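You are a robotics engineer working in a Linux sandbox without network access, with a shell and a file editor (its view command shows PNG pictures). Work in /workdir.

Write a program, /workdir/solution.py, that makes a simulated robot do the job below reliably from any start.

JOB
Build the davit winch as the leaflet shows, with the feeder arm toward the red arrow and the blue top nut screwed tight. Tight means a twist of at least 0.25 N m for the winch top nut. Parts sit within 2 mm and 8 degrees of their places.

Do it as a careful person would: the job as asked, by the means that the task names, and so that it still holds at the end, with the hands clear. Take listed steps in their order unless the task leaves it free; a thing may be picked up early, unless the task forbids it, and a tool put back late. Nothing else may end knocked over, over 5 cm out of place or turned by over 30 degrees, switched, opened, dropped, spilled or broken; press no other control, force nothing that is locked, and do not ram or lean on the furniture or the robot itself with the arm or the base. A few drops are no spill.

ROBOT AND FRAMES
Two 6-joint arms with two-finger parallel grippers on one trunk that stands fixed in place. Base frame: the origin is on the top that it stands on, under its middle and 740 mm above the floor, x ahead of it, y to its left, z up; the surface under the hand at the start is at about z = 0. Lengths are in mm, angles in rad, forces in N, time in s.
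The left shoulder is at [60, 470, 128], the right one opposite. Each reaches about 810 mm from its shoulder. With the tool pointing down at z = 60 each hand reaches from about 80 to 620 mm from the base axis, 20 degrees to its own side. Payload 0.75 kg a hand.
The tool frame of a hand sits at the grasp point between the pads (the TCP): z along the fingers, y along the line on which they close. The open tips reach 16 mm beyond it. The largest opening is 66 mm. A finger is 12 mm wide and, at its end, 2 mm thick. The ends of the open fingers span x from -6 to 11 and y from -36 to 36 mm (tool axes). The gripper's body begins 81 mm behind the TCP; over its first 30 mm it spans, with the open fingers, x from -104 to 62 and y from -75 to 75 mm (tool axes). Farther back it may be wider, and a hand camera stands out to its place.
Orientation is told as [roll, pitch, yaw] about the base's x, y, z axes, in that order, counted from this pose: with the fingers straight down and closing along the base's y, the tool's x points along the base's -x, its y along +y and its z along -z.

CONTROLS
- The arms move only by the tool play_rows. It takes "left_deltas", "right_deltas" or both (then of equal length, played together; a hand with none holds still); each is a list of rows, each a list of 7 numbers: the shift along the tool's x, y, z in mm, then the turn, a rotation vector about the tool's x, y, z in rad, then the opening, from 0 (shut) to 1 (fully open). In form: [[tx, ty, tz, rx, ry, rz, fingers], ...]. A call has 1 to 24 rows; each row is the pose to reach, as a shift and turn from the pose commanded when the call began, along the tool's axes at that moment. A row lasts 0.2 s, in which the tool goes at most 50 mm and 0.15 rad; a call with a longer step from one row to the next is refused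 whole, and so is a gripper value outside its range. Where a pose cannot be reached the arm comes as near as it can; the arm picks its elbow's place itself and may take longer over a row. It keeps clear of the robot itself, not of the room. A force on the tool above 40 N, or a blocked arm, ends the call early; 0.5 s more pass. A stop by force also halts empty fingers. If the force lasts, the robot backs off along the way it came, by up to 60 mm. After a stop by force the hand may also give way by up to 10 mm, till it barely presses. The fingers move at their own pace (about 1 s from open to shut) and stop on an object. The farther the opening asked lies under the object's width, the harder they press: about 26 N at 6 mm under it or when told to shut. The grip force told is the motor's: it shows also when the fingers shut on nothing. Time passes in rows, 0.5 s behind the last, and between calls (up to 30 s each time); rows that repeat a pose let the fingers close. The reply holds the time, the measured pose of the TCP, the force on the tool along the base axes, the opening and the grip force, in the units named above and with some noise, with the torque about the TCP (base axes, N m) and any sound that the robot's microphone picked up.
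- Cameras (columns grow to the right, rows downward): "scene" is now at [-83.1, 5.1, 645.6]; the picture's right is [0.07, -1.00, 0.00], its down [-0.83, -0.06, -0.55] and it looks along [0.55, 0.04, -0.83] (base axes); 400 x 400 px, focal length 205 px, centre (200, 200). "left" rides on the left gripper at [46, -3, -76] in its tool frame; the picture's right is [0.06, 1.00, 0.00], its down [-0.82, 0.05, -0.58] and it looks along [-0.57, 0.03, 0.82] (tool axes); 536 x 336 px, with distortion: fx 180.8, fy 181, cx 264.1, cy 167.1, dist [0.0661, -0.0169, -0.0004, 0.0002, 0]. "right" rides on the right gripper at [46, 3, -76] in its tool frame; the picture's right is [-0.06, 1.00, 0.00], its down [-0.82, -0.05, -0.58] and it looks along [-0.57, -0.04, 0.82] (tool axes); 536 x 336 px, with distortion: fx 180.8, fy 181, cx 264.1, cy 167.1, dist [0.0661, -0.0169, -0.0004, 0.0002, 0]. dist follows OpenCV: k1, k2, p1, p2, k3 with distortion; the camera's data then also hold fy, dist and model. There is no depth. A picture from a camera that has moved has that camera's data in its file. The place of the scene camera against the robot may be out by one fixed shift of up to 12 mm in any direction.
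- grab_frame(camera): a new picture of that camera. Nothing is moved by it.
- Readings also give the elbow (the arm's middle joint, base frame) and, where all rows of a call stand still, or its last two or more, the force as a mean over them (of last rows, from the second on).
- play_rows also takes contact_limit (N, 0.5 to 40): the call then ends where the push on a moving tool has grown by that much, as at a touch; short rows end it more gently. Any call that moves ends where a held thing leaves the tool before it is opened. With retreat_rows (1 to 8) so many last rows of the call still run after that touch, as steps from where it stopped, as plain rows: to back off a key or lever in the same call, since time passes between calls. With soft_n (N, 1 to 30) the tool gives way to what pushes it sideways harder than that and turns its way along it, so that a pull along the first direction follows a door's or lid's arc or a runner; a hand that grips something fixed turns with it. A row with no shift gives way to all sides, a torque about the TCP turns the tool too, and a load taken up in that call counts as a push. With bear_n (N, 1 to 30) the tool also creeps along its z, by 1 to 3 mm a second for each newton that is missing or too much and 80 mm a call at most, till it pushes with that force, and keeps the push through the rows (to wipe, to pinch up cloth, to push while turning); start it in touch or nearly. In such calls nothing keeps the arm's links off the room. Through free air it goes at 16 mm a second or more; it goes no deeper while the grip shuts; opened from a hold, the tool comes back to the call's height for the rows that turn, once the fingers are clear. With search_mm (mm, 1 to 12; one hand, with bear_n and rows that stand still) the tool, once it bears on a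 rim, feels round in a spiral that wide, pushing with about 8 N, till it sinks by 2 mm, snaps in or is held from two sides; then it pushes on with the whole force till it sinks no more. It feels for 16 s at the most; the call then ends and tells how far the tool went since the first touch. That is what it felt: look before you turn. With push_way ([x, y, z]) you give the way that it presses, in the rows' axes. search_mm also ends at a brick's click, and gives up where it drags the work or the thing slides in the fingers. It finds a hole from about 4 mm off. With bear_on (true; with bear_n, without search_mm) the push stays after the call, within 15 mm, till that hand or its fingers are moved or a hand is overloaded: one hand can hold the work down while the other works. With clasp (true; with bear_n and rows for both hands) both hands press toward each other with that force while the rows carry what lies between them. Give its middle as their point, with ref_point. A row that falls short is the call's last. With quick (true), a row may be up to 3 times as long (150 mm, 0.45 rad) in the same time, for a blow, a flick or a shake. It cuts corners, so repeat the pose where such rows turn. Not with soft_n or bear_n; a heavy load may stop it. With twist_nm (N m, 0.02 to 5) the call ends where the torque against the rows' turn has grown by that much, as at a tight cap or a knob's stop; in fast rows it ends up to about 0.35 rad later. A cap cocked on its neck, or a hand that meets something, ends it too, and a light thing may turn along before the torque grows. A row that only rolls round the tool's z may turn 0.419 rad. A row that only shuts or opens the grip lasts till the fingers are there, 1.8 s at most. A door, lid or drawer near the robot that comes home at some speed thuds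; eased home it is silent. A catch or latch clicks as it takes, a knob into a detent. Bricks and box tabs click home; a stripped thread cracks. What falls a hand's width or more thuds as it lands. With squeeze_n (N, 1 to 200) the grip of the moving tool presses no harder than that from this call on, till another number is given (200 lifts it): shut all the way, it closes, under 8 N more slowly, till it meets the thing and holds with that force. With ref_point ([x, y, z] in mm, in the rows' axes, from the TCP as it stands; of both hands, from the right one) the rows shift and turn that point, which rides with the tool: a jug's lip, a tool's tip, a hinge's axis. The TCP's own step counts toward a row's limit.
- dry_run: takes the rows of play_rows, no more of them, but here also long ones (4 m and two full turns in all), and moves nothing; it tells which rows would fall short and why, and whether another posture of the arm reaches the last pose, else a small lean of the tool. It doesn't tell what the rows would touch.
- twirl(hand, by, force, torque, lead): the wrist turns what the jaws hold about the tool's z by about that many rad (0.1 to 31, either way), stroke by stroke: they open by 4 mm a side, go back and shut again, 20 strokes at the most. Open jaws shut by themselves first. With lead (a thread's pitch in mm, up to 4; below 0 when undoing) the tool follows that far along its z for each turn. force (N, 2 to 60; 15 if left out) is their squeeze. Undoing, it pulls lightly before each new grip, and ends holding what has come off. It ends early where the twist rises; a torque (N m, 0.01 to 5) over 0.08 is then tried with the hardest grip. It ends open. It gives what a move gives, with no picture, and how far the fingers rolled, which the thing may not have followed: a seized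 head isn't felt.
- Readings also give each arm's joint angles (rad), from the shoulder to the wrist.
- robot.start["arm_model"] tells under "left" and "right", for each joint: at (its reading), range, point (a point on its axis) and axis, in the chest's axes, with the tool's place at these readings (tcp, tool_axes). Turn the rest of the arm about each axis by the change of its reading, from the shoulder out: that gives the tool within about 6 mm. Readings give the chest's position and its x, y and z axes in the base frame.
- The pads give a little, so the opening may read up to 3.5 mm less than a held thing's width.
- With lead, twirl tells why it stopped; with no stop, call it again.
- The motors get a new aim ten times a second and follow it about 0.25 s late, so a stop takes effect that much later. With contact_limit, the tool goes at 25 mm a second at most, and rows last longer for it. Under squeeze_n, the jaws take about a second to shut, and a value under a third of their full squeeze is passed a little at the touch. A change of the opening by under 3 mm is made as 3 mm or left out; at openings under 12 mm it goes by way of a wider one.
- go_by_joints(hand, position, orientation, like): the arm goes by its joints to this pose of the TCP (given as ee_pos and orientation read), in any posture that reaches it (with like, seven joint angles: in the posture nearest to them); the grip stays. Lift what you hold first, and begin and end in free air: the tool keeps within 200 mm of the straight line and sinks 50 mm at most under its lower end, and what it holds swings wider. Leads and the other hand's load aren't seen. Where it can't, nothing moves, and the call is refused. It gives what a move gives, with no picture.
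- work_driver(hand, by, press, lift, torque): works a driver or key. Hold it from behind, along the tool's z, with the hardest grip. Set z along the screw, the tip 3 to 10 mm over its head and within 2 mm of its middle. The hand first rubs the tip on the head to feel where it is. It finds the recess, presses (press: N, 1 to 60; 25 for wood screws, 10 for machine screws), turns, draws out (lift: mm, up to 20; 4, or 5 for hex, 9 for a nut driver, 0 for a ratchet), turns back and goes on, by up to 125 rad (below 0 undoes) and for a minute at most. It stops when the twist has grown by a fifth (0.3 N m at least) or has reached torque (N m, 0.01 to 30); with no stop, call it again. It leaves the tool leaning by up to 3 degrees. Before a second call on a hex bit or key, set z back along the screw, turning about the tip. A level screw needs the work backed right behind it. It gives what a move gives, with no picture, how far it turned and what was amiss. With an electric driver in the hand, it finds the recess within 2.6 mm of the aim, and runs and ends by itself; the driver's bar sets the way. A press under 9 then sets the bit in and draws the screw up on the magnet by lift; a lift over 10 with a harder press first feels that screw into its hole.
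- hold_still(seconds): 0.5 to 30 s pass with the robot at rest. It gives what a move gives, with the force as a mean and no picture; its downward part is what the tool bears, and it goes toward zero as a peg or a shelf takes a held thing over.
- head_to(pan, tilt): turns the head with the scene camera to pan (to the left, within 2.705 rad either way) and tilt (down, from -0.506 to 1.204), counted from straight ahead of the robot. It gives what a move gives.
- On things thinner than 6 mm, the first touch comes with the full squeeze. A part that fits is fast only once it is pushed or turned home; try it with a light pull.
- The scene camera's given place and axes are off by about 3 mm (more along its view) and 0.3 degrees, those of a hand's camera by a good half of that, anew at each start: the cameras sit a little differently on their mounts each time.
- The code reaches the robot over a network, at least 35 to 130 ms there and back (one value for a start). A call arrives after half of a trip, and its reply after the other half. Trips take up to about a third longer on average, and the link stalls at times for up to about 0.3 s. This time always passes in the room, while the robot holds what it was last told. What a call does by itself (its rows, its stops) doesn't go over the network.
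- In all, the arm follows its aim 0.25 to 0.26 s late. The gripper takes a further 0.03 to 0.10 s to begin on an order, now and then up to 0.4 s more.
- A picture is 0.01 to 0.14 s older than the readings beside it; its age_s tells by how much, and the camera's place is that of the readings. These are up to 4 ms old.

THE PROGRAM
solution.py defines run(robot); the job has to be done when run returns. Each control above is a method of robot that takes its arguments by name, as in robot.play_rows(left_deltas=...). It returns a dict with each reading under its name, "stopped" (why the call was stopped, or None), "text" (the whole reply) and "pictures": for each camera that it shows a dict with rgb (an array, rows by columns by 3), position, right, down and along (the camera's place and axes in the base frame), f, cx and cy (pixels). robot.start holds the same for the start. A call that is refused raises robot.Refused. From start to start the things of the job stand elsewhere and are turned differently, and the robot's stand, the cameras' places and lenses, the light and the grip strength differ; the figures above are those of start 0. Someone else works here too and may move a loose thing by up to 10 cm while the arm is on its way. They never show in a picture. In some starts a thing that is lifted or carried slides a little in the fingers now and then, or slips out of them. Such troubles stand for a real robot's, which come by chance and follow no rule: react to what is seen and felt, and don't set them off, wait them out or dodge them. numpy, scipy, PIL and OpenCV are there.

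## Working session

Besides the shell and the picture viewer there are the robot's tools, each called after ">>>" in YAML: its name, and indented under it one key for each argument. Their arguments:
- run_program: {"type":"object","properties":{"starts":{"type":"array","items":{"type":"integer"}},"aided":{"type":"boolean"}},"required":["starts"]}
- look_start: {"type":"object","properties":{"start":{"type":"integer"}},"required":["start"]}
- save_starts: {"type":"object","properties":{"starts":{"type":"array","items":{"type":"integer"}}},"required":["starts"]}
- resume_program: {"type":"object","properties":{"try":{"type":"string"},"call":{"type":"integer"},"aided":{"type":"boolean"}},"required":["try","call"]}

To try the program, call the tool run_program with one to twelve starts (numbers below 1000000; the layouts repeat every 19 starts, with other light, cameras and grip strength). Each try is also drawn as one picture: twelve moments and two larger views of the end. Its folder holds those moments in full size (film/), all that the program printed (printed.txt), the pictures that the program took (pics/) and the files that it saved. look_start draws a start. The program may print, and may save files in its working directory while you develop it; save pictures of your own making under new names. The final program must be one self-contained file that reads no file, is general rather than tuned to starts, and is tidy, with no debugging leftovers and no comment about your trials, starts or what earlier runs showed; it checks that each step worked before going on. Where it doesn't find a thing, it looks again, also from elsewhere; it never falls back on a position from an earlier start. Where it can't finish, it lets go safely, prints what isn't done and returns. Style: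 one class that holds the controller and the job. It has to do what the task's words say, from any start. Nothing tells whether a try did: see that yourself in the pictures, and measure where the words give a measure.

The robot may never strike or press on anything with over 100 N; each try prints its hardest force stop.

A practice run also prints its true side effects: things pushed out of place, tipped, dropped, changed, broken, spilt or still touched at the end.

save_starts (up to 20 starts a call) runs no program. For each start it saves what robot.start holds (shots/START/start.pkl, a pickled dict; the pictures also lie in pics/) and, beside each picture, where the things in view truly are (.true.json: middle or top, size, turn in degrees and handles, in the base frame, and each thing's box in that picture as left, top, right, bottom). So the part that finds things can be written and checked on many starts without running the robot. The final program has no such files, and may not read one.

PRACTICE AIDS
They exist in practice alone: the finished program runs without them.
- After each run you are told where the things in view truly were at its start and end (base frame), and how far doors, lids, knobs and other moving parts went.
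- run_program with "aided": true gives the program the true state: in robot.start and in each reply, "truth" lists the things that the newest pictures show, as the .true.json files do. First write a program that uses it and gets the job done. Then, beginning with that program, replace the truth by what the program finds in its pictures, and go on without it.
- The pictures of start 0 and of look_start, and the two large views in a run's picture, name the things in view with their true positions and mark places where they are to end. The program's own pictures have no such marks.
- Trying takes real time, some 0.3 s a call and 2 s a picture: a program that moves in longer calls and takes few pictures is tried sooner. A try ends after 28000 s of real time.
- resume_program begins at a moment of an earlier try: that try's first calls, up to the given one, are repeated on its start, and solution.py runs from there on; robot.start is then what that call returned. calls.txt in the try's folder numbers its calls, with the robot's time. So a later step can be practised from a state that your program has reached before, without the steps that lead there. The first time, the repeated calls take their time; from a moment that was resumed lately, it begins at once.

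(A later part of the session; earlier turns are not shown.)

```bash
cd /workdir; cat src/e_plan* src/f_motion*
```

```text
from d_find import *  #DEV


# ---------------------------------------------------------------- room for the arms

MAST = (0, 10, 50, 0, 700)
HAND_BODY = np.vstack([block((-27, 0, 27), np.linspace(-75, 75, 11), (-77,)),
                       block((-27, 27), np.linspace(-75, 75, 11), (-100,)),
                       block((-104, -88, -72, -57), (-22, 0, 22), (-85, -130)),
                       block((-42, 45, 62), (-20, 0, 20), (-81, -110)), block((-35, 35), (-40, 0, 40), (-135, -170))])


def hand_points(gap):
    """Points on the surface of the gripper, in the tool's frame."""
    z = np.array([15.5, 8, 0, -10, -20, -30, -42, -55, -66])
    far, near = np.interp(-z, (-15.5, 55), (-3, -27)), np.interp(-z, (-15.5, 55), (8.5, 30))
    thick = np.interp(-z, (-15.5, 10, 40, 55), (2.5, 8.5, 23, 32))
    finger = np.vstack([np.c_[x, gap / 2 + y, z] for x in (far, (far + near) / 2, near) for y in (0 * z, thick)])
    return np.vstack([finger, finger * (1, -1, 1), HAND_BODY])


def part_points(form):
    return np.vstack([rim(radius, z, (x, 0), 12)[:, :3] for x, radius, low, high in form.bulk for z in (low, high)])


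def cylinders_of(bulk, place):
    """Rows of (x, y, radius, bottom, top) for a thing at this place."""
    return [(*apply(place, (x, 0, 0))[:2], radius, place[2, 3] + low, place[2, 3] + high) for x, radius, low, high in bulk]


def holder_of(part):
    return cylinders_of([(0, *tier) for tier in part.holder], part.place)


def sunk_depth(holder):
    """How far a part has to be lifted to come free of its holder."""
    return max([max(high, 8) for _, _, high in holder] + [0])


def bulk_of(part):
    return cylinders_of(part.form.bulk, part.place) + holder_of(part)


def beyond(*gaps):
    gaps = np.stack(np.broadcast_arrays(*gaps), -1)
    return norm(np.maximum(gaps, 0)) + np.minimum(gaps.max(-1), 0)


def from_leaflet(leaflet, points):
    along, across, z = apply(inverse(leaflet), points).T
    off = np.c_[across - LEAFLET.ridge, z - LEAFLET.height]
    slopes = np.where(off[:, :1] < 0, LEAFLET.foot, -LEAFLET.foot) - LEAFLET.ridge
    slopes = np.c_[slopes, np.full(len(z), -LEAFLET.height)]
    off -= np.clip((off * slopes).sum(1) / (slopes ** 2).sum(1), 0, 1)[:, None] * slopes
    return beyond(abs(along) - LEAFLET.length / 2, norm(off) * np.where(off[:, 1] > 0, 1, -1))


def clearance(room, points, floor=True):
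    """How near these points come to anything in the room."""
    low, high = points.min(0), points.max(0)
    things = room.cylinders
    reach = things[:, 2:3] + 40
    things = things[((things[:, :2] > low[:2] - reach) & (things[:, :2] < high[:2] + reach)).all(1)
                    & (things[:, 4] > low[2] - 40)]
    x, y, z = apply(inverse(room.pedestal), points).T
    least = min(40.0, beyond(abs(x) - 90, abs(y) - 85, z - PLATE_TOP).min(), low[2] - room.floor if floor else 40.0,
                from_leaflet(room.leaflet, points).min() - 8)
    if len(things):
        radial = np.hypot(points[:, :1] - things[:, 0], points[:, 1:2] - things[:, 1]) - things[:, 2]
        least = min(least, beyond(radial, points[:, 2:] - things[:, 4]).min())
    return least


def from_mast(points):
    return (norm(points[:, :2] - MAST[:2]) - MAST[2]).min()


def link_clearance(room, arm, q):
    """How far the surfaces of upper arm and forearm stay from the leaflet and the mast."""
    _, points, axes = forward(arm, q)
    shoulder, elbow, wrist = points[1:4] + arm.errors[FOOT]
    corner = shoulder + arm.upper * math.cos(arm.bend) * (math.sin(q[1]) * heading(q[0]) + math.cos(q[1]) * UP)
    share = np.linspace(0.1, 1, 24)[:, None]
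    points = np.vstack([a + share * (b - a) + side * width * axes[1] for side in (-1, 0, 1)
                        for a, b, width in ((shoulder, corner, 50), (elbow, wrist, 30))])
    return min(from_leaflet(room.leaflet, points).min(), from_mast(points)) - 24


def strain(room, arm, tool):
    """How awkward this pose is for the arm; infinite if it is out of range or the links have no room."""
    q = joints_for(arm, shifted(tool, -arm.errors[FOOT]))
    if q is None or not 0.3 < q[4] < 2.1 or abs(q[3]) > 1.9 or q[2] < 0.25:
        return math.inf
    if (q < arm.limits[:, 0] + 0.12).any() or (q > arm.limits[:, 1] - 0.12).any():
        return math.inf
    spare = link_clearance(room, arm, q)
    if spare < -16:
        return math.inf
    return (8 * max(0.0, 1 - spare / 25) ** 2 + 30 * max(0.0, 0.85 - q[2]) ** 2 + 0.5 * q[3] ** 2 + 0.05 * q[5] ** 2
            + 8 * max(0.0, q[4] - 1.8) ** 2 + 8 * max(0.0, 0.7 - q[4]) ** 2)


def grasp_pose(form, place, hold, tilt):
    """The tool's pose with the pads across the part's axis and the lowest point of the fingers at their level."""
    R = tool_axes(hold.yaw, tilt)
    tcp = (hold.x, 0, 0) - R @ PADS
    tcp[2] = form.level - min((R @ (x, 0, 15.5))[2] for x in (-2, 8.3))
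    return place @ pose(R, tcp)


def hold_cost(room, arm, tool, points, rise):
    """The cost of having the hand here and moving it up by rise.

    It grows as the arm is strained, the fingers are short of room, or the camera can't see the ground.
    """
    cost = strain(room, arm, tool)
    if cost < math.inf:
        cost = max(cost, strain(room, arm, shifted(tool, (rise + 25) * UP)))
    points = apply(tool, points)
    if cost == math.inf or apply(tool, HAND_BODY)[:, 2].min() < MAT + 8:
        return math.inf
    free = clearance(room, np.vstack([points + up * UP for up in (0, 12, 30)]), floor=False)
    if free < 1:
        return math.inf
    tilt = -math.asin(tool[2, 0])
    return (cost + 6 * max(0.0, 1 - free / 8) ** 2 + 8 * max(0.0, 1 - from_mast(points) / 35) ** 2
            + 2 * (tilt - 0.2) ** 2 + 30 * max(0.0, tilt - 1.05 + points[:, 2].min() / 300))


def hold_costs(room, arms, form, place, rise, slack, holds=None):
    """The cost of each way to hold a part at this place, by arm, tilt and hold; the fingers are to open by slack."""
    costs = []
    for hold in holds or form.holds:
        points = np.vstack([hand_points(hold.width), hand_points(min(66, hold.width + slack))[:-len(HAND_BODY)]])
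        costs.append([[hold_cost(room, arm, grasp_pose(form, place, hold, tilt), points, rise) for tilt in form.tilts]
                      for arm in arms])
    return np.moveaxis(costs, 0, -1)


def setting_down(form, costs, goal, gates):
    """The ways to end a leg at the goal, with the part turned as far as it looks the same.

    Their costs go by arm, tilt, hold and ending, their goals by hold and ending.
    """
    yaws = np.array([hold.yaw for hold in form.holds])
    turns = yaws - yaws[:, None]
    alike = abs(wrap(turns, form.period)) < 1e-6 if form.period else np.full(turns.shape, True)
    return Record(costs=np.where(alike, costs[..., None, :], math.inf), gates=gates, rights=False,
                  goals=[[goal @ pose(rot(2, turn)) for turn in row] for row in turns])


def standing_up(room, arms, form, places, gates):
    """The ways to end a leg with a fallen part upright at one of these places, turned as it suits the hand."""
    goals = [place @ pose(rot(2, turn)) for place in places for turn in np.arange(0, TURN, TURN / 18)]
    costs = np.full((len(arms), len(form.tilts), len(form.holds), len(goals)), math.inf)
    for i, hold in enumerate(form.holds[:2]):
        for j, goal in enumerate(goals):
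            rise = max([goal[2, 3], *gates]) - goal[2, 3]
            costs[..., i, j] = hold_costs(room, arms, form, goal @ inverse(hold.stands), rise, 8, [hold])[..., 0]
    return Record(costs=costs, gates=gates, rights=True, goals=[goals] * len(form.holds))


def best_leg(form, arms, from_costs, endings):
    """The cheapest way to take a part at one place and to end in one of the given ways."""
    costs = from_costs[..., None] + endings.costs
    a, t, i, j = np.unravel_index(costs.argmin(), costs.shape)
    return Record(cost=costs[a, t, i, j], form=form, arm=arms[a], tilt=form.tilts[t], hold=form.holds[i],
                  goal=endings.goals[i][j], gates=endings.gates, rights=endings.rights)


def vantages(room, arm, target, distance):
    """Poses of the tool from which its camera has the target well in view, the best first."""
    found, points = [], hand_points(66)
    natural = math.atan2(*(target - arm.shoulder)[1::-1])
    for swing, slope, _ in np.radians(block((-60, -40, -20, 0, 20, 40, 60), (40, 50, 60, 70, 80), (0,))):
        R = tool_axes(natural + swing, math.radians(82) - slope)
        eye = target + distance * (math.sin(slope) * UP - math.cos(slope) * heading(natural + swing))
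        tool = pose(R, eye - R @ arm.mount[:3, 3])
        cost = strain(room, arm, tool) + 6 * (slope - 1.2) ** 2
        if cost < 6 and clearance(room, apply(tool, points)) > 19:
            found.append(Record(cost=cost, tool=tool))
    return sorted(found, key=lambda vantage: vantage.cost)


def route(room, arm, start, goal, points):
    """Joint angles along a free way between two poses of the tool, or None.

    If need be the tool rises at either end, and the waist or the wrist turns before or after the other joints.
    """
    def sweep(a, b):
        count = int(abs(b - a) @ (600, 600, 450, 150, 200, 80) / 25) + 1
        return a + np.arange(1, count + 1)[:, None] / count * (b - a)

    def free(qs, margin):
        return all(clearance(room, apply(shifted(forward(arm, q)[0], arm.errors[FOOT]), points)) > margin
                   and link_clearance(room, arm, q) > spare for q in qs)

    def column(end):
        steps = [within_reach(arm, end)]
        margin = min(6.0, clearance(room, apply(end, points)) - 1.5)
        for rise in range(30, 301, 30):
            higher = within_reach(arm, shifted(end, rise * UP))
            if higher is None or not 0.2 < higher[4] < 2.15 or not free([higher], margin):
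                break
            steps.append(higher)
        return steps

    ends = [within_reach(arm, end) for end in (start, goal)]
    if ends[0] is None or ends[1] is None:
        return None
    spare = min(10.0, *[link_clearance(room, arm, q) - 2 for q in ends])
    ups, downs = column(start), column(goal)
    pairs = sorted(np.ndindex(len(ups), len(downs)), key=lambda p: (sum(p), abs(p[0] - p[1])))
    joint = np.arange(6)
    direct, detours = [joint < 0], [joint == 0, joint != 0, joint == 5, joint != 5]
    for margin, ways in ((18, direct), (9, direct), (14, detours), (3, direct + detours)):
        roomy = [[free([q], margin) for q in steps] for steps in (ups, downs)]
        for i, j, first in ((i, j, first) for i, j in pairs if roomy[0][i] and roomy[1][j] for first in ways):
            corner = np.where(first, downs[j], ups[i])
            across = np.vstack([sweep(ups[i], corner), sweep(corner, downs[j])])
            if free(across[::3], margin) and free(across, margin):
                return np.array(ups[:i + 1] + list(across) + downs[:j][::-1])
    return None
from e_plan import *  #DEV


class Setback(Exception):
    """A step didn't go as it should."""


class Winch:
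    """The controller of both arms, and the job."""

    def __init__(self, robot):
        self.robot = robot
        self.reply = robot.start
        self.arms = [self.make_arm(name) for name in ('left', 'right')]
        self.pedestal = self.leaflet = self.mat = None
        self.loose, self.fitted, self.holders, self.letdowns = [], [], [], []
        self.floor = TALLEST

    # ------------------------------------------------------------ moving

    def make_arm(self, name):
        arm = arm_dimensions(self.reply['arm_model'][name], np.array(self.reply['chest position'], float))
        arm.name, arm.held, arm.opening, arm.parked = name, None, 66.0, False
        arm.errors, arm.doubt = np.zeros(len(ERROR_SPREAD)), np.diag(ERROR_SPREAD ** 2)
        arm.lags, arm.lag_doubt = USUAL_LAGS.copy(), np.array([np.diag(row ** 2) for row in LAG_SPREAD])
        arm.q = np.array(self.reply[name + '_joint angles'])[[0, 1, 3, 4, 5, 6]]
        self.read(arm)
        arm.command = arm.read
        arm.given = arm.mount = inverse(arm.read) @ camera_pose(self.reply['pictures'][name])
        return arm

    def read(self, arm):
        turn = Rotation.from_euler('xyz', self.reply[arm.name + '_orientation']).as_matrix()
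        arm.read = pose(turn @ POINTING_DOWN, self.reply[arm.name + '_ee_pos'])
        arm.gap = self.reply[arm.name + '_finger_gap']
        q = joints_for(arm, arm.read)
        if q is not None:
            forget(arm, q - arm.q)
            arm.q = q

    def tool(self, arm):
        """Where the tool truly is."""
        return true_pose(arm, arm.q, arm.read)[0]

    def regain(self, arm):
        """Makes the present pose the commanded one, where it isn't known what was last commanded."""
        arm.command = arm.read
        try:
            self.reply = self.robot.go_by_joints(
                hand=arm.name, position=self.reply[arm.name + '_ee_pos'],
                orientation=self.reply[arm.name + '_orientation'], like=self.reply[arm.name + '_joint angles'])
        except self.robot.Refused:
            return
        self.read(arm)

    def play(self, arm, poses, **options):
        """Commands these poses, one a row. False if the robot stopped on the way or led the tool by itself."""
        for first in range(0, len(poses), 24):
            back = inverse(arm.command)
            rows = [[*map(float, to_vector(back @ M)), arm.opening / 66] for M in poses[first:first + 24]]
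            try:
                self.reply = self.robot.play_rows(**{arm.name + '_deltas': rows}, **options)
            except self.robot.Refused as refusal:
                raise Setback(f'a move was refused: {refusal}')
            self.read(arm)
            arm.command = poses[first + len(rows) - 1]
            if self.reply['stopped'] or 'search_mm' in options or 'commanded pose' in self.reply['text']:
                self.regain(arm)
                return False
        return True

    def follow(self, arm, path, pace=1.0, learn=True, **options):
        """Leads the joints' readings along this path, commanding ahead by what each joint trails."""
        start, lag = arm.q, arm.q - joints_for(arm, arm.command)
        commands, last, moved = [start - lag], start, np.zeros(6)
        for q in path:
            going = abs(q - last) > (0.0015 if len(path) > 1 else 1e-5)
            step = np.where(going, q - last, 0)
            moved = np.where(step * moved < 0, step, moved + step)
            lag = np.where(going, lag_at(arm, q, np.sign(step)), lag)
            if len(commands) == 1:
                commands.append(start - lag)
            last = np.where(going, q, last)
            commands.append(last - lag)
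        commands = np.array(commands)
        poses = [forward(arm, q)[0] for q in commands]
        steps = np.array([to_vector(inverse(a) @ b) for a, b in zip(poses, poses[1:])])
        length = np.r_[0, np.cumsum(np.maximum(norm(steps[:, :3]) / 40, norm(steps[:, 3:]) / 0.12) / pace + 1e-6)]
        count = math.ceil(length[-1] + min(1.5, 3 * length[-1]))
        speeds = np.minimum(1, (np.minimum(np.arange(count) + 0.3, np.arange(count)[::-1]) + 0.6) / 1.9)
        marks = np.cumsum(speeds) / speeds.sum() * length[-1]
        rows = [forward(arm, [np.interp(mark, length, joint) for joint in commands.T])[0] for mark in marks]
        done = self.play(arm, rows + rows[-1:], **options)
        if done and learn and abs(arm.q - last).max() > 0.045:
            self.regain(arm)
        elif done and learn:
            learn_lags(arm, arm.q - commands[-1], moved)
        return done

    def straight(self, arm, goal, pace=0.5, learn=True, **options):
        """Moves the tool along a line to this true pose."""
        start = self.tool(arm)
        way = to_vector(inverse(start) @ goal)
        count = int(max(norm(way[:3]) / 12, norm(way[3:]) / 0.1)) + 1
        path = [readings_for(arm, start @ from_vector(way * (k + 1) / count)) for k in range(count)]
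        if any(q is None for q in path):
            raise Setback('out of reach')
        return self.follow(arm, path, pace, learn, **options)

    def nudge(self, arm, goal, point, learn=True):
        """A short, exact move of a point on the tool. A joint that would have to turn back is spared where it can be."""
        tool = self.tool(arm)
        weights = 1 / np.array([0.4, 0.4, 0.8, 0.012, 0.012, 0.015])
        wanted = weights * np.r_[apply(goal, point) - apply(tool, point), to_vector(goal @ inverse(tool))[3:]]
        if norm(wanted / weights) > 30:
            return self.straight(arm, goal, learn=learn)
        read, points, axes = forward(arm, arm.q)
        J = weights[:, None] * jacobian(pose(p=apply(read, point)), points, axes)
        lag, options = arm.q - joints_for(arm, arm.command), []
        up, down = lag_at(arm, arm.q, 1), lag_at(arm, arm.q, -1)
        for used in np.ndindex((2,) * 6):
            step = np.linalg.lstsq(J * used, wanted, rcond=1e-9)[0]
            play = abs(np.where(step > 0, up, down) - lag)
            options.append((norm(J @ step - wanted) ** 2 + norm(used * norm(J.T) * (0.12 * play + 0.0005)) ** 2, step))
        return self.follow(arm, [arm.q + min(options, key=lambda option: option[0])[1]], 0.3, learn)

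    def relax(self, arm):
        """Stops pressing on anything, without moving."""
        self.play(arm, [forward(arm, arm.q - lag_at(arm, arm.q, 0))[0]])

    def travel(self, arm, goal):
        """Moves the tool to this true pose by a way that is clear of everything."""
        points = hand_points(arm.gap)
        if arm.held:
            points = np.vstack([points, apply(arm.grip, part_points(arm.held.form))])
        path = route(self.room(arm.held), arm, self.tool(arm), goal, points)
        if path is None:
            raise Setback('no free way')
        if not self.follow(arm, [q - joint_errors(arm, q - arm.errors[:6]) @ arm.errors for q in path[1:]]):
            raise Setback(f'a move was cut short ({self.reply["stopped"]})')

    def try_travel(self, arm, goal):
        try:
            self.use(arm)
            self.travel(arm, goal)
        except Setback:
            return False
        return True

    def rise(self, arm, by):
        self.straight(arm, shifted(self.tool(arm), by * UP), learn=False)

    def set_gap(self, arm, gap):
        arm.opening = min(66.0, gap)
        self.play(arm, [arm.command] * (math.ceil(abs(arm.opening - arm.gap) / 14) + 1))

    def parts_bulk(self, without=None):
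        return self.holders + [row for part in self.loose + self.fitted if part is not without for row in bulk_of(part)]

    def room(self, without=None):
        """What stands in the way of the arms."""
        rows = [MAST] + cylinders_of([tier[1:] for tier in PEDESTAL], self.pedestal) + self.parts_bulk(without)
        for side in (1, -1):
            rows += [(*apply(self.pedestal, (side * SOCKET, 0, 0))[:2], 8.5, DISC_TOP, SOCKET_TOP),
                     (*apply(self.pedestal, (0, side * POCKET, 0))[:2], 10, DISC_TOP, POCKET_TOP)]
        return Record(cylinders=np.array(rows), pedestal=self.pedestal, leaflet=self.leaflet, floor=self.floor)

    def park(self, arm):
        """Takes the hand out of the other's way, to its own side."""
        side = np.sign(arm.shoulder[1])
        if not arm.parked:
            self.travel(arm, pose(tool_axes(0, 0.2), arm.shoulder * (1, 1, 0) + (330, side * 10, 300)))
            arm.parked = True

    def use(self, arm):
        for other in self.arms:
            if other is not arm:
                self.park(other)
        arm.parked = False
```

```bash
cd /workdir; cat src/g_look*
```

```text
    # ------------------------------------------------------------ looking

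    def look(self, arm):
        """A picture from this hand, with the fingers blotted out."""
        view = make_view(self.robot.grab_frame(camera=arm.name)['pictures'][arm.name])
        arm.read = view.read = view.camera @ inverse(arm.given)
        view.joints = arm.q
        view.camera = self.tool(arm) @ arm.mount
        mask_fingers(view, arm.mount, arm.gap)
        return view

    def adopt(self, arm, view, fit):
        arm.errors, arm.doubt = fit.errors, fit.doubt
        view.camera = self.tool(arm) @ arm.mount

    def sight_pedestal(self, arm, view, first=None):
        """Refines the arm's errors from the pedestal. False if it doesn't show well enough."""
        back = inverse(self.pedestal)
        covers = [(*apply(back, (x, y, 0))[:2], *rest) for x, y, *rest in self.parts_bulk(arm.held)]
        reaches = (6, 4, 3, 2, 2) if first is None else (12, 9, 6, 4, 3, 2, 2)
        fit = observe(arm, view, lambda eye: pedestal_outline(eye, covers), self.pedestal, reaches, (0.55, 30), first)
        if fit is None or fit.oddness > 8:
            return False
        self.adopt(arm, view, fit)
        return True

    def outline_of(self, part, place, holder=()):
        """The part's outline, less what other things hide of it at this place."""
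        others = [row for row in self.room(part).cylinders[1:]
                  if not (holder and norm(row[:2] - place[:2, 3]) < 5)]

        def outline(eye):
            edges = part_outline(part.form, eye, holder)
            return edges[~behind(apply(place, edges[:, :3]), apply(place, eye), others, 0.8)]
        return outline

    def fit_part(self, arm, view, part, place, doubt=None):
        """Fits a part that stands upright about here; with doubt, whatever was seen of it before is set aside."""
        if doubt:
            watch_anew(arm, part.form, doubt)
        return observe(arm, view, self.outline_of(part, place, part.holder), place, (4, 3, 2, 1.5), (0.45, 10),
                       form=part.form)

    def settle(self, arm, view, part, fit):
        self.adopt(arm, view, fit)
        yaw, period = yaw_of(part.place), part.form.period
        part.place = upright(fit.place[:3, 3], yaw + (period and wrap(yaw_of(fit.place) - yaw, period)))

    def spot_again(self, arm, view, part, half):
        """Finds the part within half of where it was last seen. False if it isn't there."""
        fits = []
        for hit in spot_part(view, part.form, part.place[:2, 3], half, part.place[2, 3], 2):
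            fit = self.fit_part(arm, view, part, hit.place, 2.5)
            if fit and hit.match + fit.support > 0.95:
                fits.append(fit)
        if fits:
            self.settle(arm, view, part, max(fits, key=lambda fit: fit.support))
        return bool(fits)

    def follow_part(self, arm, part):
        """Looks at the part that the hand is nearing."""
        view = self.look(arm)
        self.sight_pedestal(arm, view)
        fit = self.fit_part(arm, view, part, part.place)
        if fit and fit.oddness < 5 and fit.support > 0.6:
            self.settle(arm, view, part, fit)
        elif not self.spot_again(arm, view, part, 8):
            raise Setback('the part is not where it was')

    def fit_grip(self, arm, view, spread, reaches):
        """Fits the held part, which may have moved in the fingers by this spread."""
        expected = inverse(arm.mount) @ arm.grip @ arm.illusion
        total = spread + depth_doubt(arm.held.form, expected)
        fit = fit_outline(view, self.outline_of(arm.held, self.tool(arm) @ arm.grip), expected, total, reaches)
        fit.grip = arm.grip @ from_vector(spread @ np.linalg.solve(total, to_vector(inverse(expected) @ fit.pose)))
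        return fit

    def holds(self, arm):
        return arm.held is not None and arm.gap > 0.4 * min(hold.width for hold in arm.held.form.holds)

    def check_hold(self, arm):
        if not self.holds(arm):
            raise Setback('it slipped out of the fingers')

    def watch(self, arm, guided=False, anew=False):
        """Looks how the held part sits in the fingers, and where the hand is against the pedestal.

        Faint edges mislead, so unless it is looked at anew, a slide is believed only where it fits far better.
        A part that is guided can slide only up or down.
        """
        self.check_hold(arm)
        view = self.look(arm)
        fit = kept = self.fit_grip(arm, view, play_in_grip(arm, 0.05, 0.001), (2, 1.5))
        if not guided:
            near = self.fit_grip(arm, view, play_in_grip(arm, (0.7, 0.3, 0.7), (0.01, 0.015, 0.005)), (6, 4, 3, 2, 1.5))
            fit = near if near.support > max(0.45, fit.support + (0.08 if anew else 0.22)) else fit
        if anew or fit.support < 0.55 * arm.matched:
            spread = spread_of((0.2, 0.2, 3), 0.003) if guided else play_in_grip(arm, (3, 0.55, 3), (0.02, 0.12, 0.02))
            slid = self.fit_grip(arm, view, spread, (8, 6, 4, 3, 2, 1.5))
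            fit = slid if slid.support > fit.support + 0.3 and slid.count >= 10 else fit
        if fit is not kept:
            arm.grip, arm.illusion = fit.grip, inverse(fit.grip) @ arm.mount @ fit.pose
        arm.matched = fit.support if anew else (arm.matched + fit.support) / 2
        blot(view, apply(fit.pose, part_points(arm.held.form)), 5)
        self.sight_pedestal(arm, view)

    def seen_at(self, arm, part, place):
        """Whether the hand's camera shows the top of the part at this place on the pedestal."""
        view, outline = self.look(arm), self.outline_of(part, place)
        self.sight_pedestal(arm, view)

        def top(eye):
            edges = outline(eye)
            return edges[edges[:, 2] > part.form.height - 9]

        expected = inverse(view.camera) @ place
        fit = fit_outline(view, top, expected, spread_of((0.7, 0.7, 2), (0.01, 0.01, 0.06)), (5, 4, 3, 2, 1.5))
        off = to_vector(inverse(expected) @ fit.pose)
        return fit.support > part.form.shows and fit.count > 11 and norm(off[:2]) < 2.5 and abs(off[2]) < 3

    def is_seated(self, arm, part, place):
        """Looks for the part at this place: from where the hand is, then from elsewhere."""
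        if self.seen_at(arm, part, place):
            return True
        for option in vantages(self.room(), arm, place[:3, 3] + part.form.height * UP, 190)[:11:5]:
            if self.try_travel(arm, option.tool) and self.seen_at(arm, part, place):
                return True
        return False

    # ------------------------------------------------------------ finding the things

    def view_scene(self, picture):
        """Finds pedestal, mat and leaflet, to about a centimetre; the pedestal's yaw up to quarter turns."""
        view = make_view(picture)
        place, match = spot_pedestal(view, (350, 0), 300, np.radians(np.arange(0, 90, 10)))
        if match < 0.5:
            return False
        edges = np.vstack([loop(PLATE, PLATE_TOP, 9, 0.06), rim(60, 34.7)])
        place = view.camera @ fit_outline(view, lambda eye: edges, inverse(view.camera) @ place,
                                          spread_of((8, 8, 3), (0.005, 0.005, 0.1)), (3, 2, 1.5)).pose
        self.pedestal = upright([*place[:2, 3], 0], yaw_of(place))
        self.mat = spot_mat(view, self.pedestal)
        self.leaflet, match = spot_leaflet(view, self.mat)
        return match > 0.4

    def find_bench(self):
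        pan, tilt = self.reply['head pan, tilt']
        seen = self.view_scene(self.reply['pictures']['scene'])
        for by in (0.0, 0.3, -0.3):
            if not seen:
                self.reply = self.robot.head_to(pan=pan + by, tilt=min(1.2, tilt + 0.1))
                seen = self.view_scene(self.robot.grab_frame(camera='scene')['pictures']['scene'])
        if not seen:
            raise Setback('the pedestal and the leaflet were not found')
        for arm in self.arms:
            self.regain(arm)
            self.park(arm)
        self.view_scene(self.robot.grab_frame(camera='scene')['pictures']['scene'])

    def calibrate(self, arm, quarters):
        """Learns the camera's place from the fingers, and the arm's errors from several views of the pedestal."""
        view = make_view(self.robot.start['pictures'][arm.name])
        fit = fit_outline(view, lambda eye: finger_outline(66), inverse(arm.given), spread_of((1.3, 1.3, 2), 0.002),
                          (12, 7, 4, 2, 2), frame=np.eye(4))
        if fit.support > 0.6:
            arm.mount = inverse(fit.pose)
        options = vantages(self.room(), arm, self.pedestal[:3, 3] + 60 * UP, 250)
        visited, good = [], 0
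        while options and good < 3 and len(visited) < 7:
            option = min(options, key=lambda option: option.cost - 5 * min(
                [norm(to_vector(inverse(option.tool) @ tool)[3:]) for tool in visited] + [0.8]))
            options = [other for other in options if other is not option]
            visited.append(option.tool)
            if not self.try_travel(arm, option.tool):
                continue
            view = self.look(arm)
            if good:
                good += self.sight_pedestal(arm, view)
                continue
            yaws = yaw_of(self.pedestal) + np.radians([90 * k + off for k in range(quarters) for off in (-5, 0, 5)])
            place, match = spot_pedestal(view, self.pedestal[:2, 3], 45, yaws)
            if match > 0.6:
                turn = round(wrap(yaw_of(place) - yaw_of(self.pedestal)) / (TURN / 4)) * TURN / 4
                self.pedestal = self.pedestal @ pose(rot(2, turn))
                good += self.sight_pedestal(arm, view, place)
        if not good:
            raise Setback(f'the {arm.name} hand does not see the pedestal')

    def off_plate(self, points):
        x, y, _ = apply(inverse(self.pedestal), points).T
        return (abs(x) > 90) | (abs(y) > 85)

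    def mat_cells(self, step, margin):
        xs, ys = [np.linspace(margin - half, half - margin, round(2 * (half - margin) / step) + 1) for half in self.mat.half]
        cells = apply(self.mat.place, block(xs, ys, (0,)))
        return cells[self.off_plate(cells)]

    def covered(self, view, cells):
        """Which of these points show well in the view."""
        eye = view.camera[:3, 3]
        local = apply(inverse(view.camera), cells)
        near = (norm(local) < 320) & (eye[2] - cells[:, 2] > 0.6 * norm(local)) & (local[:, 2] > 0)
        for offset in block((-15, 15), (-15, 15), (0,)):
            near &= in_sight(view, pixels_of(view, cells + offset))
        return near & ~behind(cells, eye, self.room().cylinders[1:], 5)

    def spot_form(self, arm, view, kind, form, cells):
        """What looks like a part of this form among the cells. It counts for less where such a find was a letdown."""
        centre = (cells.min(0) + cells.max(0))[:2] / 2
        hits = spot_part(view, form, centre, norm(cells[:, :2] - centre).max() + 25, form.rests, 4)
        if form.standing:
            hits = [near for hit in hits for near in spot_part(view, form, hit.place[:2, 3], 8, form.rests, 1)]
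        found = []
        for hit in hits:
            part = Record(kind=kind, form=form, place=hit.place, holder=form.holder, eye=view.camera[:3, 3])
            near = norm(cells[:, :2] - hit.place[:2, 3]).min() < 35 and self.off_plate(hit.place[:3, 3])
            fit = self.fit_part(arm, view, part, hit.place, 2.5) if near else None
            if fit and hit.match + fit.support > (1.15 if form.standing else 1.0):
                part.place = upright([*fit.place[:2, 3], form.rests], yaw_of(fit.place))
                part.score = hit.match + fit.support - 0.25 * sum(
                    one.form is form and norm((one.place - part.place)[:2, 3]) < 12 for one in self.letdowns)
                found.append(part)
        return found

    def sift(self, candidates, wanted):
        """The best candidates that lie neither in nor behind other things, where a part is easily mistaken."""
        chosen = []
        for part in sorted(candidates, key=lambda part: -part.score - 0.012 * min(part.form.radius, 25)):
            room_for = sum(other.kind == part.kind for other in chosen) < wanted.count(part.kind)
            taken = np.array([*self.room().cylinders, *[row for other in chosen for row in bulk_of(other)]])
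            apart = (norm(taken[:, :2] - part.place[:2, 3]) > taken[:, 2] + 0.7 * part.form.radius).all()
            if room_for and apart and not behind(apply(part.place, [part.form.face[0] * UP]), part.eye, taken[1:], -3)[0]:
                chosen.append(part)
        return chosen

    def survey(self, wanted, around=None, may_lie=True):
        """Looks over the mat, or first around a point, till parts of all these kinds are found."""
        cells = self.mat_cells(25, 20)
        self.floor = TALLEST
        worth = np.ones(len(cells)) if around is None else np.exp(-norm(cells - around) / 70)
        room, options, candidates, chosen = self.room(), [], [], []
        for arm in self.arms:
            lens = self.look(arm)
            for target in self.mat_cells(110, 55):
                for option in vantages(room, arm, target, 235)[:6:5]:
                    lens.camera = option.tool @ arm.mount
                    options.append(Record(arm=arm, tool=option.tool, cost=option.cost, shows=self.covered(lens, cells)))
        while options and worth.any() and (len(chosen) < len(wanted) or min(part.score for part in chosen) < 1.15):
            best = max(options, key=lambda option: worth @ option.shows / (4 + option.cost + 4 * option.arm.parked))
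            options = [option for option in options if option is not best]
            if not worth @ best.shows:
                break
            if not self.try_travel(best.arm, best.tool):
                continue
            view = self.look(best.arm)
            self.sight_pedestal(best.arm, view)
            shows = self.covered(view, cells)
            worth[shows] = 0
            sure = [part.kind for part in chosen if part.score > 1.4]
            for forms in (SHAPES, FALLEN) if may_lie else (SHAPES,):
                for kind, form in forms.items():
                    if shows.any() and sure.count(kind) < wanted.count(kind):
                        candidates += self.spot_form(best.arm, view, kind, form, cells[shows])
            chosen = self.sift(candidates, wanted)
        self.loose += chosen
        self.floor = MAT
```

```bash
cd /workdir; cat src/h_job*
```

```text
    # ------------------------------------------------------------ handling parts

    def plan(self, part, step):
        """The next leg of the part's way. It ends at the part's seat or, without gates, on the mat for another hold."""
        form, room, seat = part.form, self.room(part), self.pedestal @ step.seat
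        here = hold_costs(room, self.arms, form, part.place, 20, 12)
        if not form.standing:
            there = hold_costs(room, self.arms, form, seat, step.gates[0] - seat[2, 3], 5)
            endings = setting_down(form, there, seat, step.gates)
        elif form.standing.holder:
            endings = standing_up(room, self.arms, form, [seat], step.gates)
        else:
            endings = standing_up(room, self.arms, form, map(upright, self.free_spots(room, form)[:4]), ())
        best = best_leg(form, self.arms, here, endings)
        if best.cost > here.min() + endings.costs.min() + 6 and not form.holder:
            for spot in self.free_spots(room, form):
                for turn in np.arange(0, TURN, TURN / 4) if form.period > 1 else [0]:
                    place = upright(spot, yaw_of(part.place) + turn)
                    between = hold_costs(room, self.arms, form, place, 20, 12)
                    leg = best_leg(form, self.arms, here, setting_down(form, between, place, ()))
                    leg.cost += best_leg(form, self.arms, between, endings).cost + 5
                    best = min(best, leg, key=lambda option: option.cost)
        best.part = part
        return best

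    def free_spots(self, room, form):
        """Some places on the mat, well apart, where such a part can be set down and both hands may get at it."""
        cells = [cell for cell in self.mat_cells(25, 40) if norm(cell[:2] - MAST[:2]) > 190
                 and clearance(room, cell[None] + 3 * UP, floor=False) > min(39, form.radius + 20)]
        spots = []
        for cell in sorted(cells, key=lambda cell: sum((norm(cell - arm.shoulder) - 480) ** 2 for arm in self.arms)):
            if all(norm(cell - spot) > 60 for spot in spots):
                spots.append(cell)
        return spots[:8]

    def grasp(self, leg, rise):
        return shifted(grasp_pose(leg.form, leg.part.place, leg.hold, leg.tilt), rise * UP)

    def approach(self, leg):
        """Takes the hand over the part and finds it again. False if it lies so differently that a new plan is needed."""
        arm, part, before = leg.arm, leg.part, leg.part.place
        self.use(arm)
        arm.opening = min(66.0, leg.hold.width + 14)
        self.travel(arm, self.grasp(leg, leg.form.height - leg.form.level + 40))
        view = self.look(arm)
        self.sight_pedestal(arm, view)
        if not self.spot_again(arm, view, part, 20):
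            raise Setback('it is not where it was')
        change = to_vector(inverse(before) @ part.place)
        return norm(change[:3]) < 10 and abs(change[5]) < 0.35

    def reach_for(self, leg):
        """Brings the open fingers down on either side of the part, looking at it on the way."""
        arm, part = leg.arm, leg.part
        rises, short = [leg.form.height - leg.form.level + 8, 4, 0], 0
        for count in range(14):
            rise = rises.pop(0)
            moved = self.nudge(arm, self.grasp(leg, rise), PADS)
            self.follow_part(arm, part)
            off = apply(self.tool(arm), PADS) - apply(self.grasp(leg, 0), PADS)
            x, y, z = off @ rot(2, yaw_of(part.place) + leg.hold.yaw)
            short = short + 1 if z > rise + 3.5 else 0
            if not moved or short > 2:
                raise Setback('the fingers are blocked')
            if not rises:
                amiss = max(abs(x) / 1.8, abs(y) / 3, -z / 2.2) > 0.9 + 0.06 * count
                rises = [10, 4, 0] if amiss else [-0.3] if z > 1.3 else []
                if not rises:
                    return
        raise Setback('the fingers do not get to it')

    def pick(self, leg):
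        arm, part = leg.arm, leg.part
        self.reach_for(leg)
        # The closing fingers centre the part between them and turn it till it lies flush.
        tool = self.tool(arm)
        across = math.atan2(-tool[0, 1], tool[1, 1])
        arm.grip = inverse(tool) @ upright(part.place[:3, 3], across - leg.hold.yaw)
        arm.grip[1, 3] = (inverse(self.grasp(leg, 0)) @ part.place)[1, 3]
        arm.taken, arm.illusion = arm.grip, np.eye(4)
        self.set_gap(arm, 0)
        if abs(arm.gap - leg.hold.width + 1.5) > 3.5:
            raise Setback('the fingers missed it')
        arm.held = part
        self.holders += holder_of(part)
        sunk, part.holder = sunk_depth(part.holder), []
        self.straight(arm, shifted(self.tool(arm), (3 * sunk + 15) * UP))
        self.watch(arm, anew=True)
        if leg.rights:
            self.regard_as(arm, leg.form.standing, leg.hold.stands)

    def regard_as(self, arm, form, frame):
        """From now on the held part counts as of this form, whose frame lies so in the former one's."""
        arm.held.form, arm.grip, arm.taken = form, arm.grip @ frame, arm.taken @ frame
        arm.illusion = inverse(frame) @ arm.illusion @ frame

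    def carrying(self, arm, goal, level):
        """The tool's pose at which the held part is upright over its goal, with its bottom at this level."""
        return shifted(goal, (level - goal[2, 3]) * UP) @ inverse(arm.grip)

    def level(self, arm):
        return (self.tool(arm) @ arm.grip)[2, 3]

    def astray(self, arm, goal):
        """How far the held part is from the upright line through its goal."""
        return norm((self.tool(arm) @ arm.grip - goal)[:2, 3])

    def lower(self, arm, goal, level, guided=True):
        """Brings the held part to this level over its goal, and looks at it."""
        body = apply(self.carrying(arm, goal, max(level, goal[2, 3])), HAND_BODY)
        if clearance(self.room(arm.held), body) < 1:
            raise Setback('it has slid so that the hand has no room')
        self.nudge(arm, self.carrying(arm, goal, level), arm.grip[:3, 3], not guided)
        self.watch(arm, guided)

    def feel(self, arm):
        """Lets the robot feel round for the way down."""
        self.play(arm, [arm.command] * 3, bear_n=5, push_way=list(map(float, -arm.command[2, :3])), search_mm=3)
        self.watch(arm, True)

    def sink(self, arm, goal, level):
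        """Lowers a guided part by stages, so that a snag is noticed before the fingers slide. False if it sticks."""
        for aim in [*np.arange(self.level(arm) - 12, level + 6, -24), level]:
            if self.level(arm) > aim + 4:
                self.lower(arm, goal, aim)
            if self.level(arm) > aim + 7:
                self.feel(arm)
            if self.level(arm) > aim + 7:
                return False
        return True

    def pass_gate(self, arm, goal, gate, guided):
        """Brings the held part past a level from which it is guided. False if it doesn't go in."""
        if guided and not self.sink(arm, goal, gate + 10):
            return False
        for above in (10, 5.5, 2):
            if self.level(arm) > gate + above + 1.5:
                self.lower(arm, goal, gate + above, guided)
        if self.level(arm) > gate - 2:
            if not guided and self.astray(arm, goal) > 4:
                return False
            self.lower(arm, goal, gate - 5)
        if self.level(arm) > gate - 2:
            self.feel(arm)
        return self.level(arm) < gate - 2

    def press_home(self, arm, goal, gates):
        """Lowers the held part onto its seat. False if it sticks, though it is felt round and turned to and fro."""
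        seat = goal[2, 3]
        if not gates:
            self.lower(arm, goal, seat + 6, False)
        elif self.level(arm) > seat + 12 and not self.sink(arm, goal, seat + 6):
            return False
        for beyond_seat in (2, 5):
            self.lower(arm, goal, seat - beyond_seat)
            if self.level(arm) < seat + 1:
                break
        if not gates:
            return self.level(arm) < seat + 8
        if self.level(arm) > seat + 2.5:
            self.feel(arm)
        for turn in (0.06, -0.06, 0.15, -0.15, 0.0):
            if seat + 2.2 < self.level(arm) < gates[-1] - 5:
                self.lower(arm, goal @ pose(rot(2, turn)), seat - 4)
        return self.level(arm) < seat + 2.5 and self.astray(arm, goal) < 5

    def put(self, arm, goal, gates):
        """Sets the held part down at its goal and lets go of it."""
        part, top = arm.held, max([goal[2, 3], *gates])
        self.travel(arm, self.carrying(arm, goal, top + 25))
        for attempt in range(5):
            # The picture may have misled or missed a slide: trust by turns the picture and the grip as it was taken.
            if attempt == 3:
                arm.grip, arm.illusion, arm.matched = arm.taken, np.eye(4), 0.0
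            self.watch(arm, anew=attempt not in (0, 3))
            if all(self.pass_gate(arm, goal, gate, gate < top) for gate in gates) and self.press_home(arm, goal, gates):
                self.relax(arm)
                self.set_gap(arm, arm.gap + (7.5 if gates else 14))
                arm.held, part.place = None, goal
                self.rise(arm, 25)
                return
            self.rise(arm, max(10, top + 25 - self.level(arm)))
        raise Setback('it does not go in')

    def put_back(self, leg):
        """Returns the held part to where it was taken from."""
        arm, part, holder = leg.arm, leg.part, leg.form.holder
        if self.astray(arm, self.pedestal) < 10 and self.level(arm) < POST_TOP + 15:
            self.rise(arm, POST_TOP + 25 - self.level(arm))
        if part.form is not leg.form:
            self.regard_as(arm, leg.form, inverse(leg.hold.stands))
        self.put(arm, part.place, [part.place[2, 3] + sunk_depth(holder)] if holder else [])
        part.holder = holder
        self.holders = [row for row in self.holders if row not in holder_of(part)]

    # ------------------------------------------------------------ the top nut

    def over_nut(self, yaw, level):
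        """The tool's pose on the post's axis, with the fingertips 5 mm over this level."""
        return pose(tool_axes(yaw, 0), self.pedestal[:3, 3] + (level + 20.5) * UP)

    def plan_strokes(self, level):
        """The arm that is to turn the nut, the hand's yaw at which a stroke begins, and a stroke's angle."""
        room, options = self.room(), []
        for arm in self.arms:
            natural = math.atan2(*(self.pedestal[:3, 3] - arm.shoulder)[1::-1])
            turns = np.linspace(2.2, -2.2, 23)
            tools = [self.over_nut(natural + turn, level) for turn in turns]
            free = [strain(room, arm, tool) < math.inf and clearance(room, apply(tool, HAND_BODY)) > 12 for tool in tools]
            options += [(strain(room, arm, tools[11]) - 2 * (turns[i] - turns[j]), arm, natural + turns[i], turns[i] - turns[j])
                        for i in range(23) for j in range(i + 4, 23) if all(free[i:j + 1])]
        if not options:
            raise Setback('no hand can turn it')
        return min(options, key=lambda option: option[0])[1:]

    def roll(self, arm, angle, down, pace, **options):
        """Turns the hand about its own axis while it goes down. False if the robot stopped it."""
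        start, count = arm.command, math.ceil(abs(angle) / pace)
        poses = [start @ pose(rot(2, angle * share), down * share * UP) for share in np.arange(1, count + 1) / count]
        size = int(2.9 / pace)
        return all(self.play(arm, poses[first:first + size], **options) for first in range(0, count, size))

    def twist(self, arm):
        """The torque against a clockwise turn of the hand."""
        return -arm.read[:3, 2] @ self.reply[arm.name + '_ft_torque']

    def pull_tight(self, arm, idle):
        """Turns on by small steps. True once the nut bears well over the twist that is asked."""
        twists = []
        for _ in range(12):
            self.play(arm, [arm.command @ pose(rot(2, 0.06))] * 3)
            twists.append(self.twist(arm) - idle)
            if twists[-1] > THREAD.tight + 0.09:
                return True
        return sorted(twists)[-2] > THREAD.tight + 0.03

    def tighten(self, nut):
        """Screws the nut down in strokes, and pulls it tight."""
        level, idle = nut.place[2, 3], 0.08
        arm, yaw, stroke = self.plan_strokes(level)
        self.use(arm)
        arm.opening = 2 * nut.form.radius + 14
        self.travel(arm, self.over_nut(yaw, level + 25))
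        for count in range(int(45 / stroke)):
            for _ in range(4):
                self.sight_pedestal(arm, self.look(arm))
                goal = self.over_nut(yaw, level)
                if norm((self.tool(arm) - goal)[:3, 3]) < 1.3:
                    break
                self.nudge(arm, goal, np.zeros(3))
            self.set_gap(arm, 0)
            if abs(arm.gap - 2 * nut.form.radius + 2.5) > 4:
                raise Setback('the fingers missed it')
            first = arm.q[5]
            ran = self.roll(arm, stroke, THREAD.pitch * stroke / TURN + (count == 0), 0.25, twist_nm=0.15)
            level = max(THREAD.end, level - THREAD.pitch * (arm.q[5] - first) / TURN)
            tight = not (ran and self.twist(arm) < 0.2) and self.pull_tight(arm, idle)
            self.set_gap(arm, 2 * nut.form.radius + 14)
            if tight:
                self.regain(arm)
                self.rise(arm, 25)
                nut.place = shifted(nut.place, (THREAD.end - nut.place[2, 3]) * UP)
                return
            self.roll(arm, first - arm.q[5], -2, 0.41)
        raise Setback('it does not get tight')

    # ------------------------------------------------------------ the job

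    def prepare(self):
        self.find_bench()
        self.calibrate(self.arms[0], 4)
        self.calibrate(self.arms[1], 1)
        self.survey([step.kind for step in STEPS], may_lie=False)

    def look_again(self, around, lost):
        """Sets aside what is known of the lost part and of those near a point, and looks for them anew."""
        doubtful = [part for part in self.loose if part is lost or norm(part.place[:2, 3] - around[:2]) < 60]
        self.loose = [part for part in self.loose if not any(part is one for one in doubtful)]
        self.holders = [row for row in self.holders if all(norm(row[:2] - part.place[:2, 3]) > 5 for part in doubtful)]
        self.survey([part.kind for part in doubtful], around)

    def let_go(self, arm):
        if arm.opening == 0:
            self.set_gap(arm, arm.gap + 10)
        arm.held = None
        self.rise(arm, 30)

    def recover(self, leg):
        """Gets the hand free after a setback and finds out where the part is. True if it has come to its seat."""
        arm, part = leg.arm, leg.part
        if self.holds(arm):
            try:
                self.put_back(leg)
                return False
            except Setback:
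                if self.holds(arm):
                    raise
        around = (apply(self.tool(arm), PADS) if arm.held else part.place[:3, 3]) * (1, 1, 0)
        if not arm.held:
            self.letdowns.append(Record(form=part.form, place=part.place))
        self.let_go(arm)
        if leg.gates and norm((around - leg.goal[:3, 3])[:2]) < 25 and self.is_seated(arm, part, leg.goal):
            return True
        self.look_again(around, part)
        return False

    def lying_about(self, kind):
        return [part for part in self.loose if part.kind == kind]

    def next_leg(self, step):
        """The best move for any loose part of the step's kind. Where there is none, such a part is sought anew."""
        for _ in range(3):
            legs = [self.plan(part, step) for part in self.lying_about(step.kind)]
            if any(leg.cost < math.inf for leg in legs):
                return min(legs, key=lambda leg: leg.cost)
            if legs:
                self.letdowns.append(Record(form=legs[0].form, place=legs[0].part.place))
                self.look_again(legs[0].part.place[:3, 3] * (1, 1, 0), legs[0].part)
            else:
                self.survey([step.kind])
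        raise Setback('no hold is found' if legs else 'it is not found')

    def fit(self, step):
        """Brings one part to its seat, beginning anew after a setback."""
        for _ in range(12):
            leg = self.next_leg(step)
            try:
                if not self.approach(leg):
                    continue
                self.pick(leg)
                self.put(leg.arm, leg.goal, leg.gates)
                done = bool(leg.gates) and self.confirm(leg)
            except Setback as setback:
                print(f'{step.kind}: {setback}')
                done = self.recover(leg)
            if done:
                leg.part.place = leg.goal
                self.loose = [part for part in self.loose if part is not leg.part]
                self.fitted.append(leg.part)
                return
        raise Setback('it could not be fitted')

    def confirm(self, leg):
        """Whether the part, which was felt to go in, shows at its seat or at least lies nowhere else."""
        kind = leg.part.kind
        if self.is_seated(leg.arm, leg.part, leg.goal):
            return True
        count = len(self.lying_about(kind))
        self.look_again(leg.goal[:3, 3] * (1, 1, 0), leg.part)
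        if len(self.lying_about(kind)) == count:
            return False
        print(f'{kind}: it went in and lies nowhere else, but the pictures do not confirm that it is seated')
        return True

    def leave(self):
        """Lets go and takes both hands away."""
        for arm in self.arms:
            try:
                if arm.opening == 0:
                    self.let_go(arm)
                if self.leaflet is not None:
                    self.park(arm)
            except Setback as setback:
                print(f'The {arm.name} hand could not be parked: {setback}')

    def build(self):
        undone = [f'fit the {step.kind}' for step in STEPS] + ['tighten the top nut']
        try:
            self.prepare()
            for step in STEPS:
                self.fit(step)
                undone.pop(0)
            self.tighten(self.fitted[-1])
            print('The winch is built and its top nut is tight.')
        except Setback as setback:
            print(f'Stopped ({setback}). Not done: {", ".join(undone)}.')
        self.leave()


def run(robot):
    Winch(robot).build()
```

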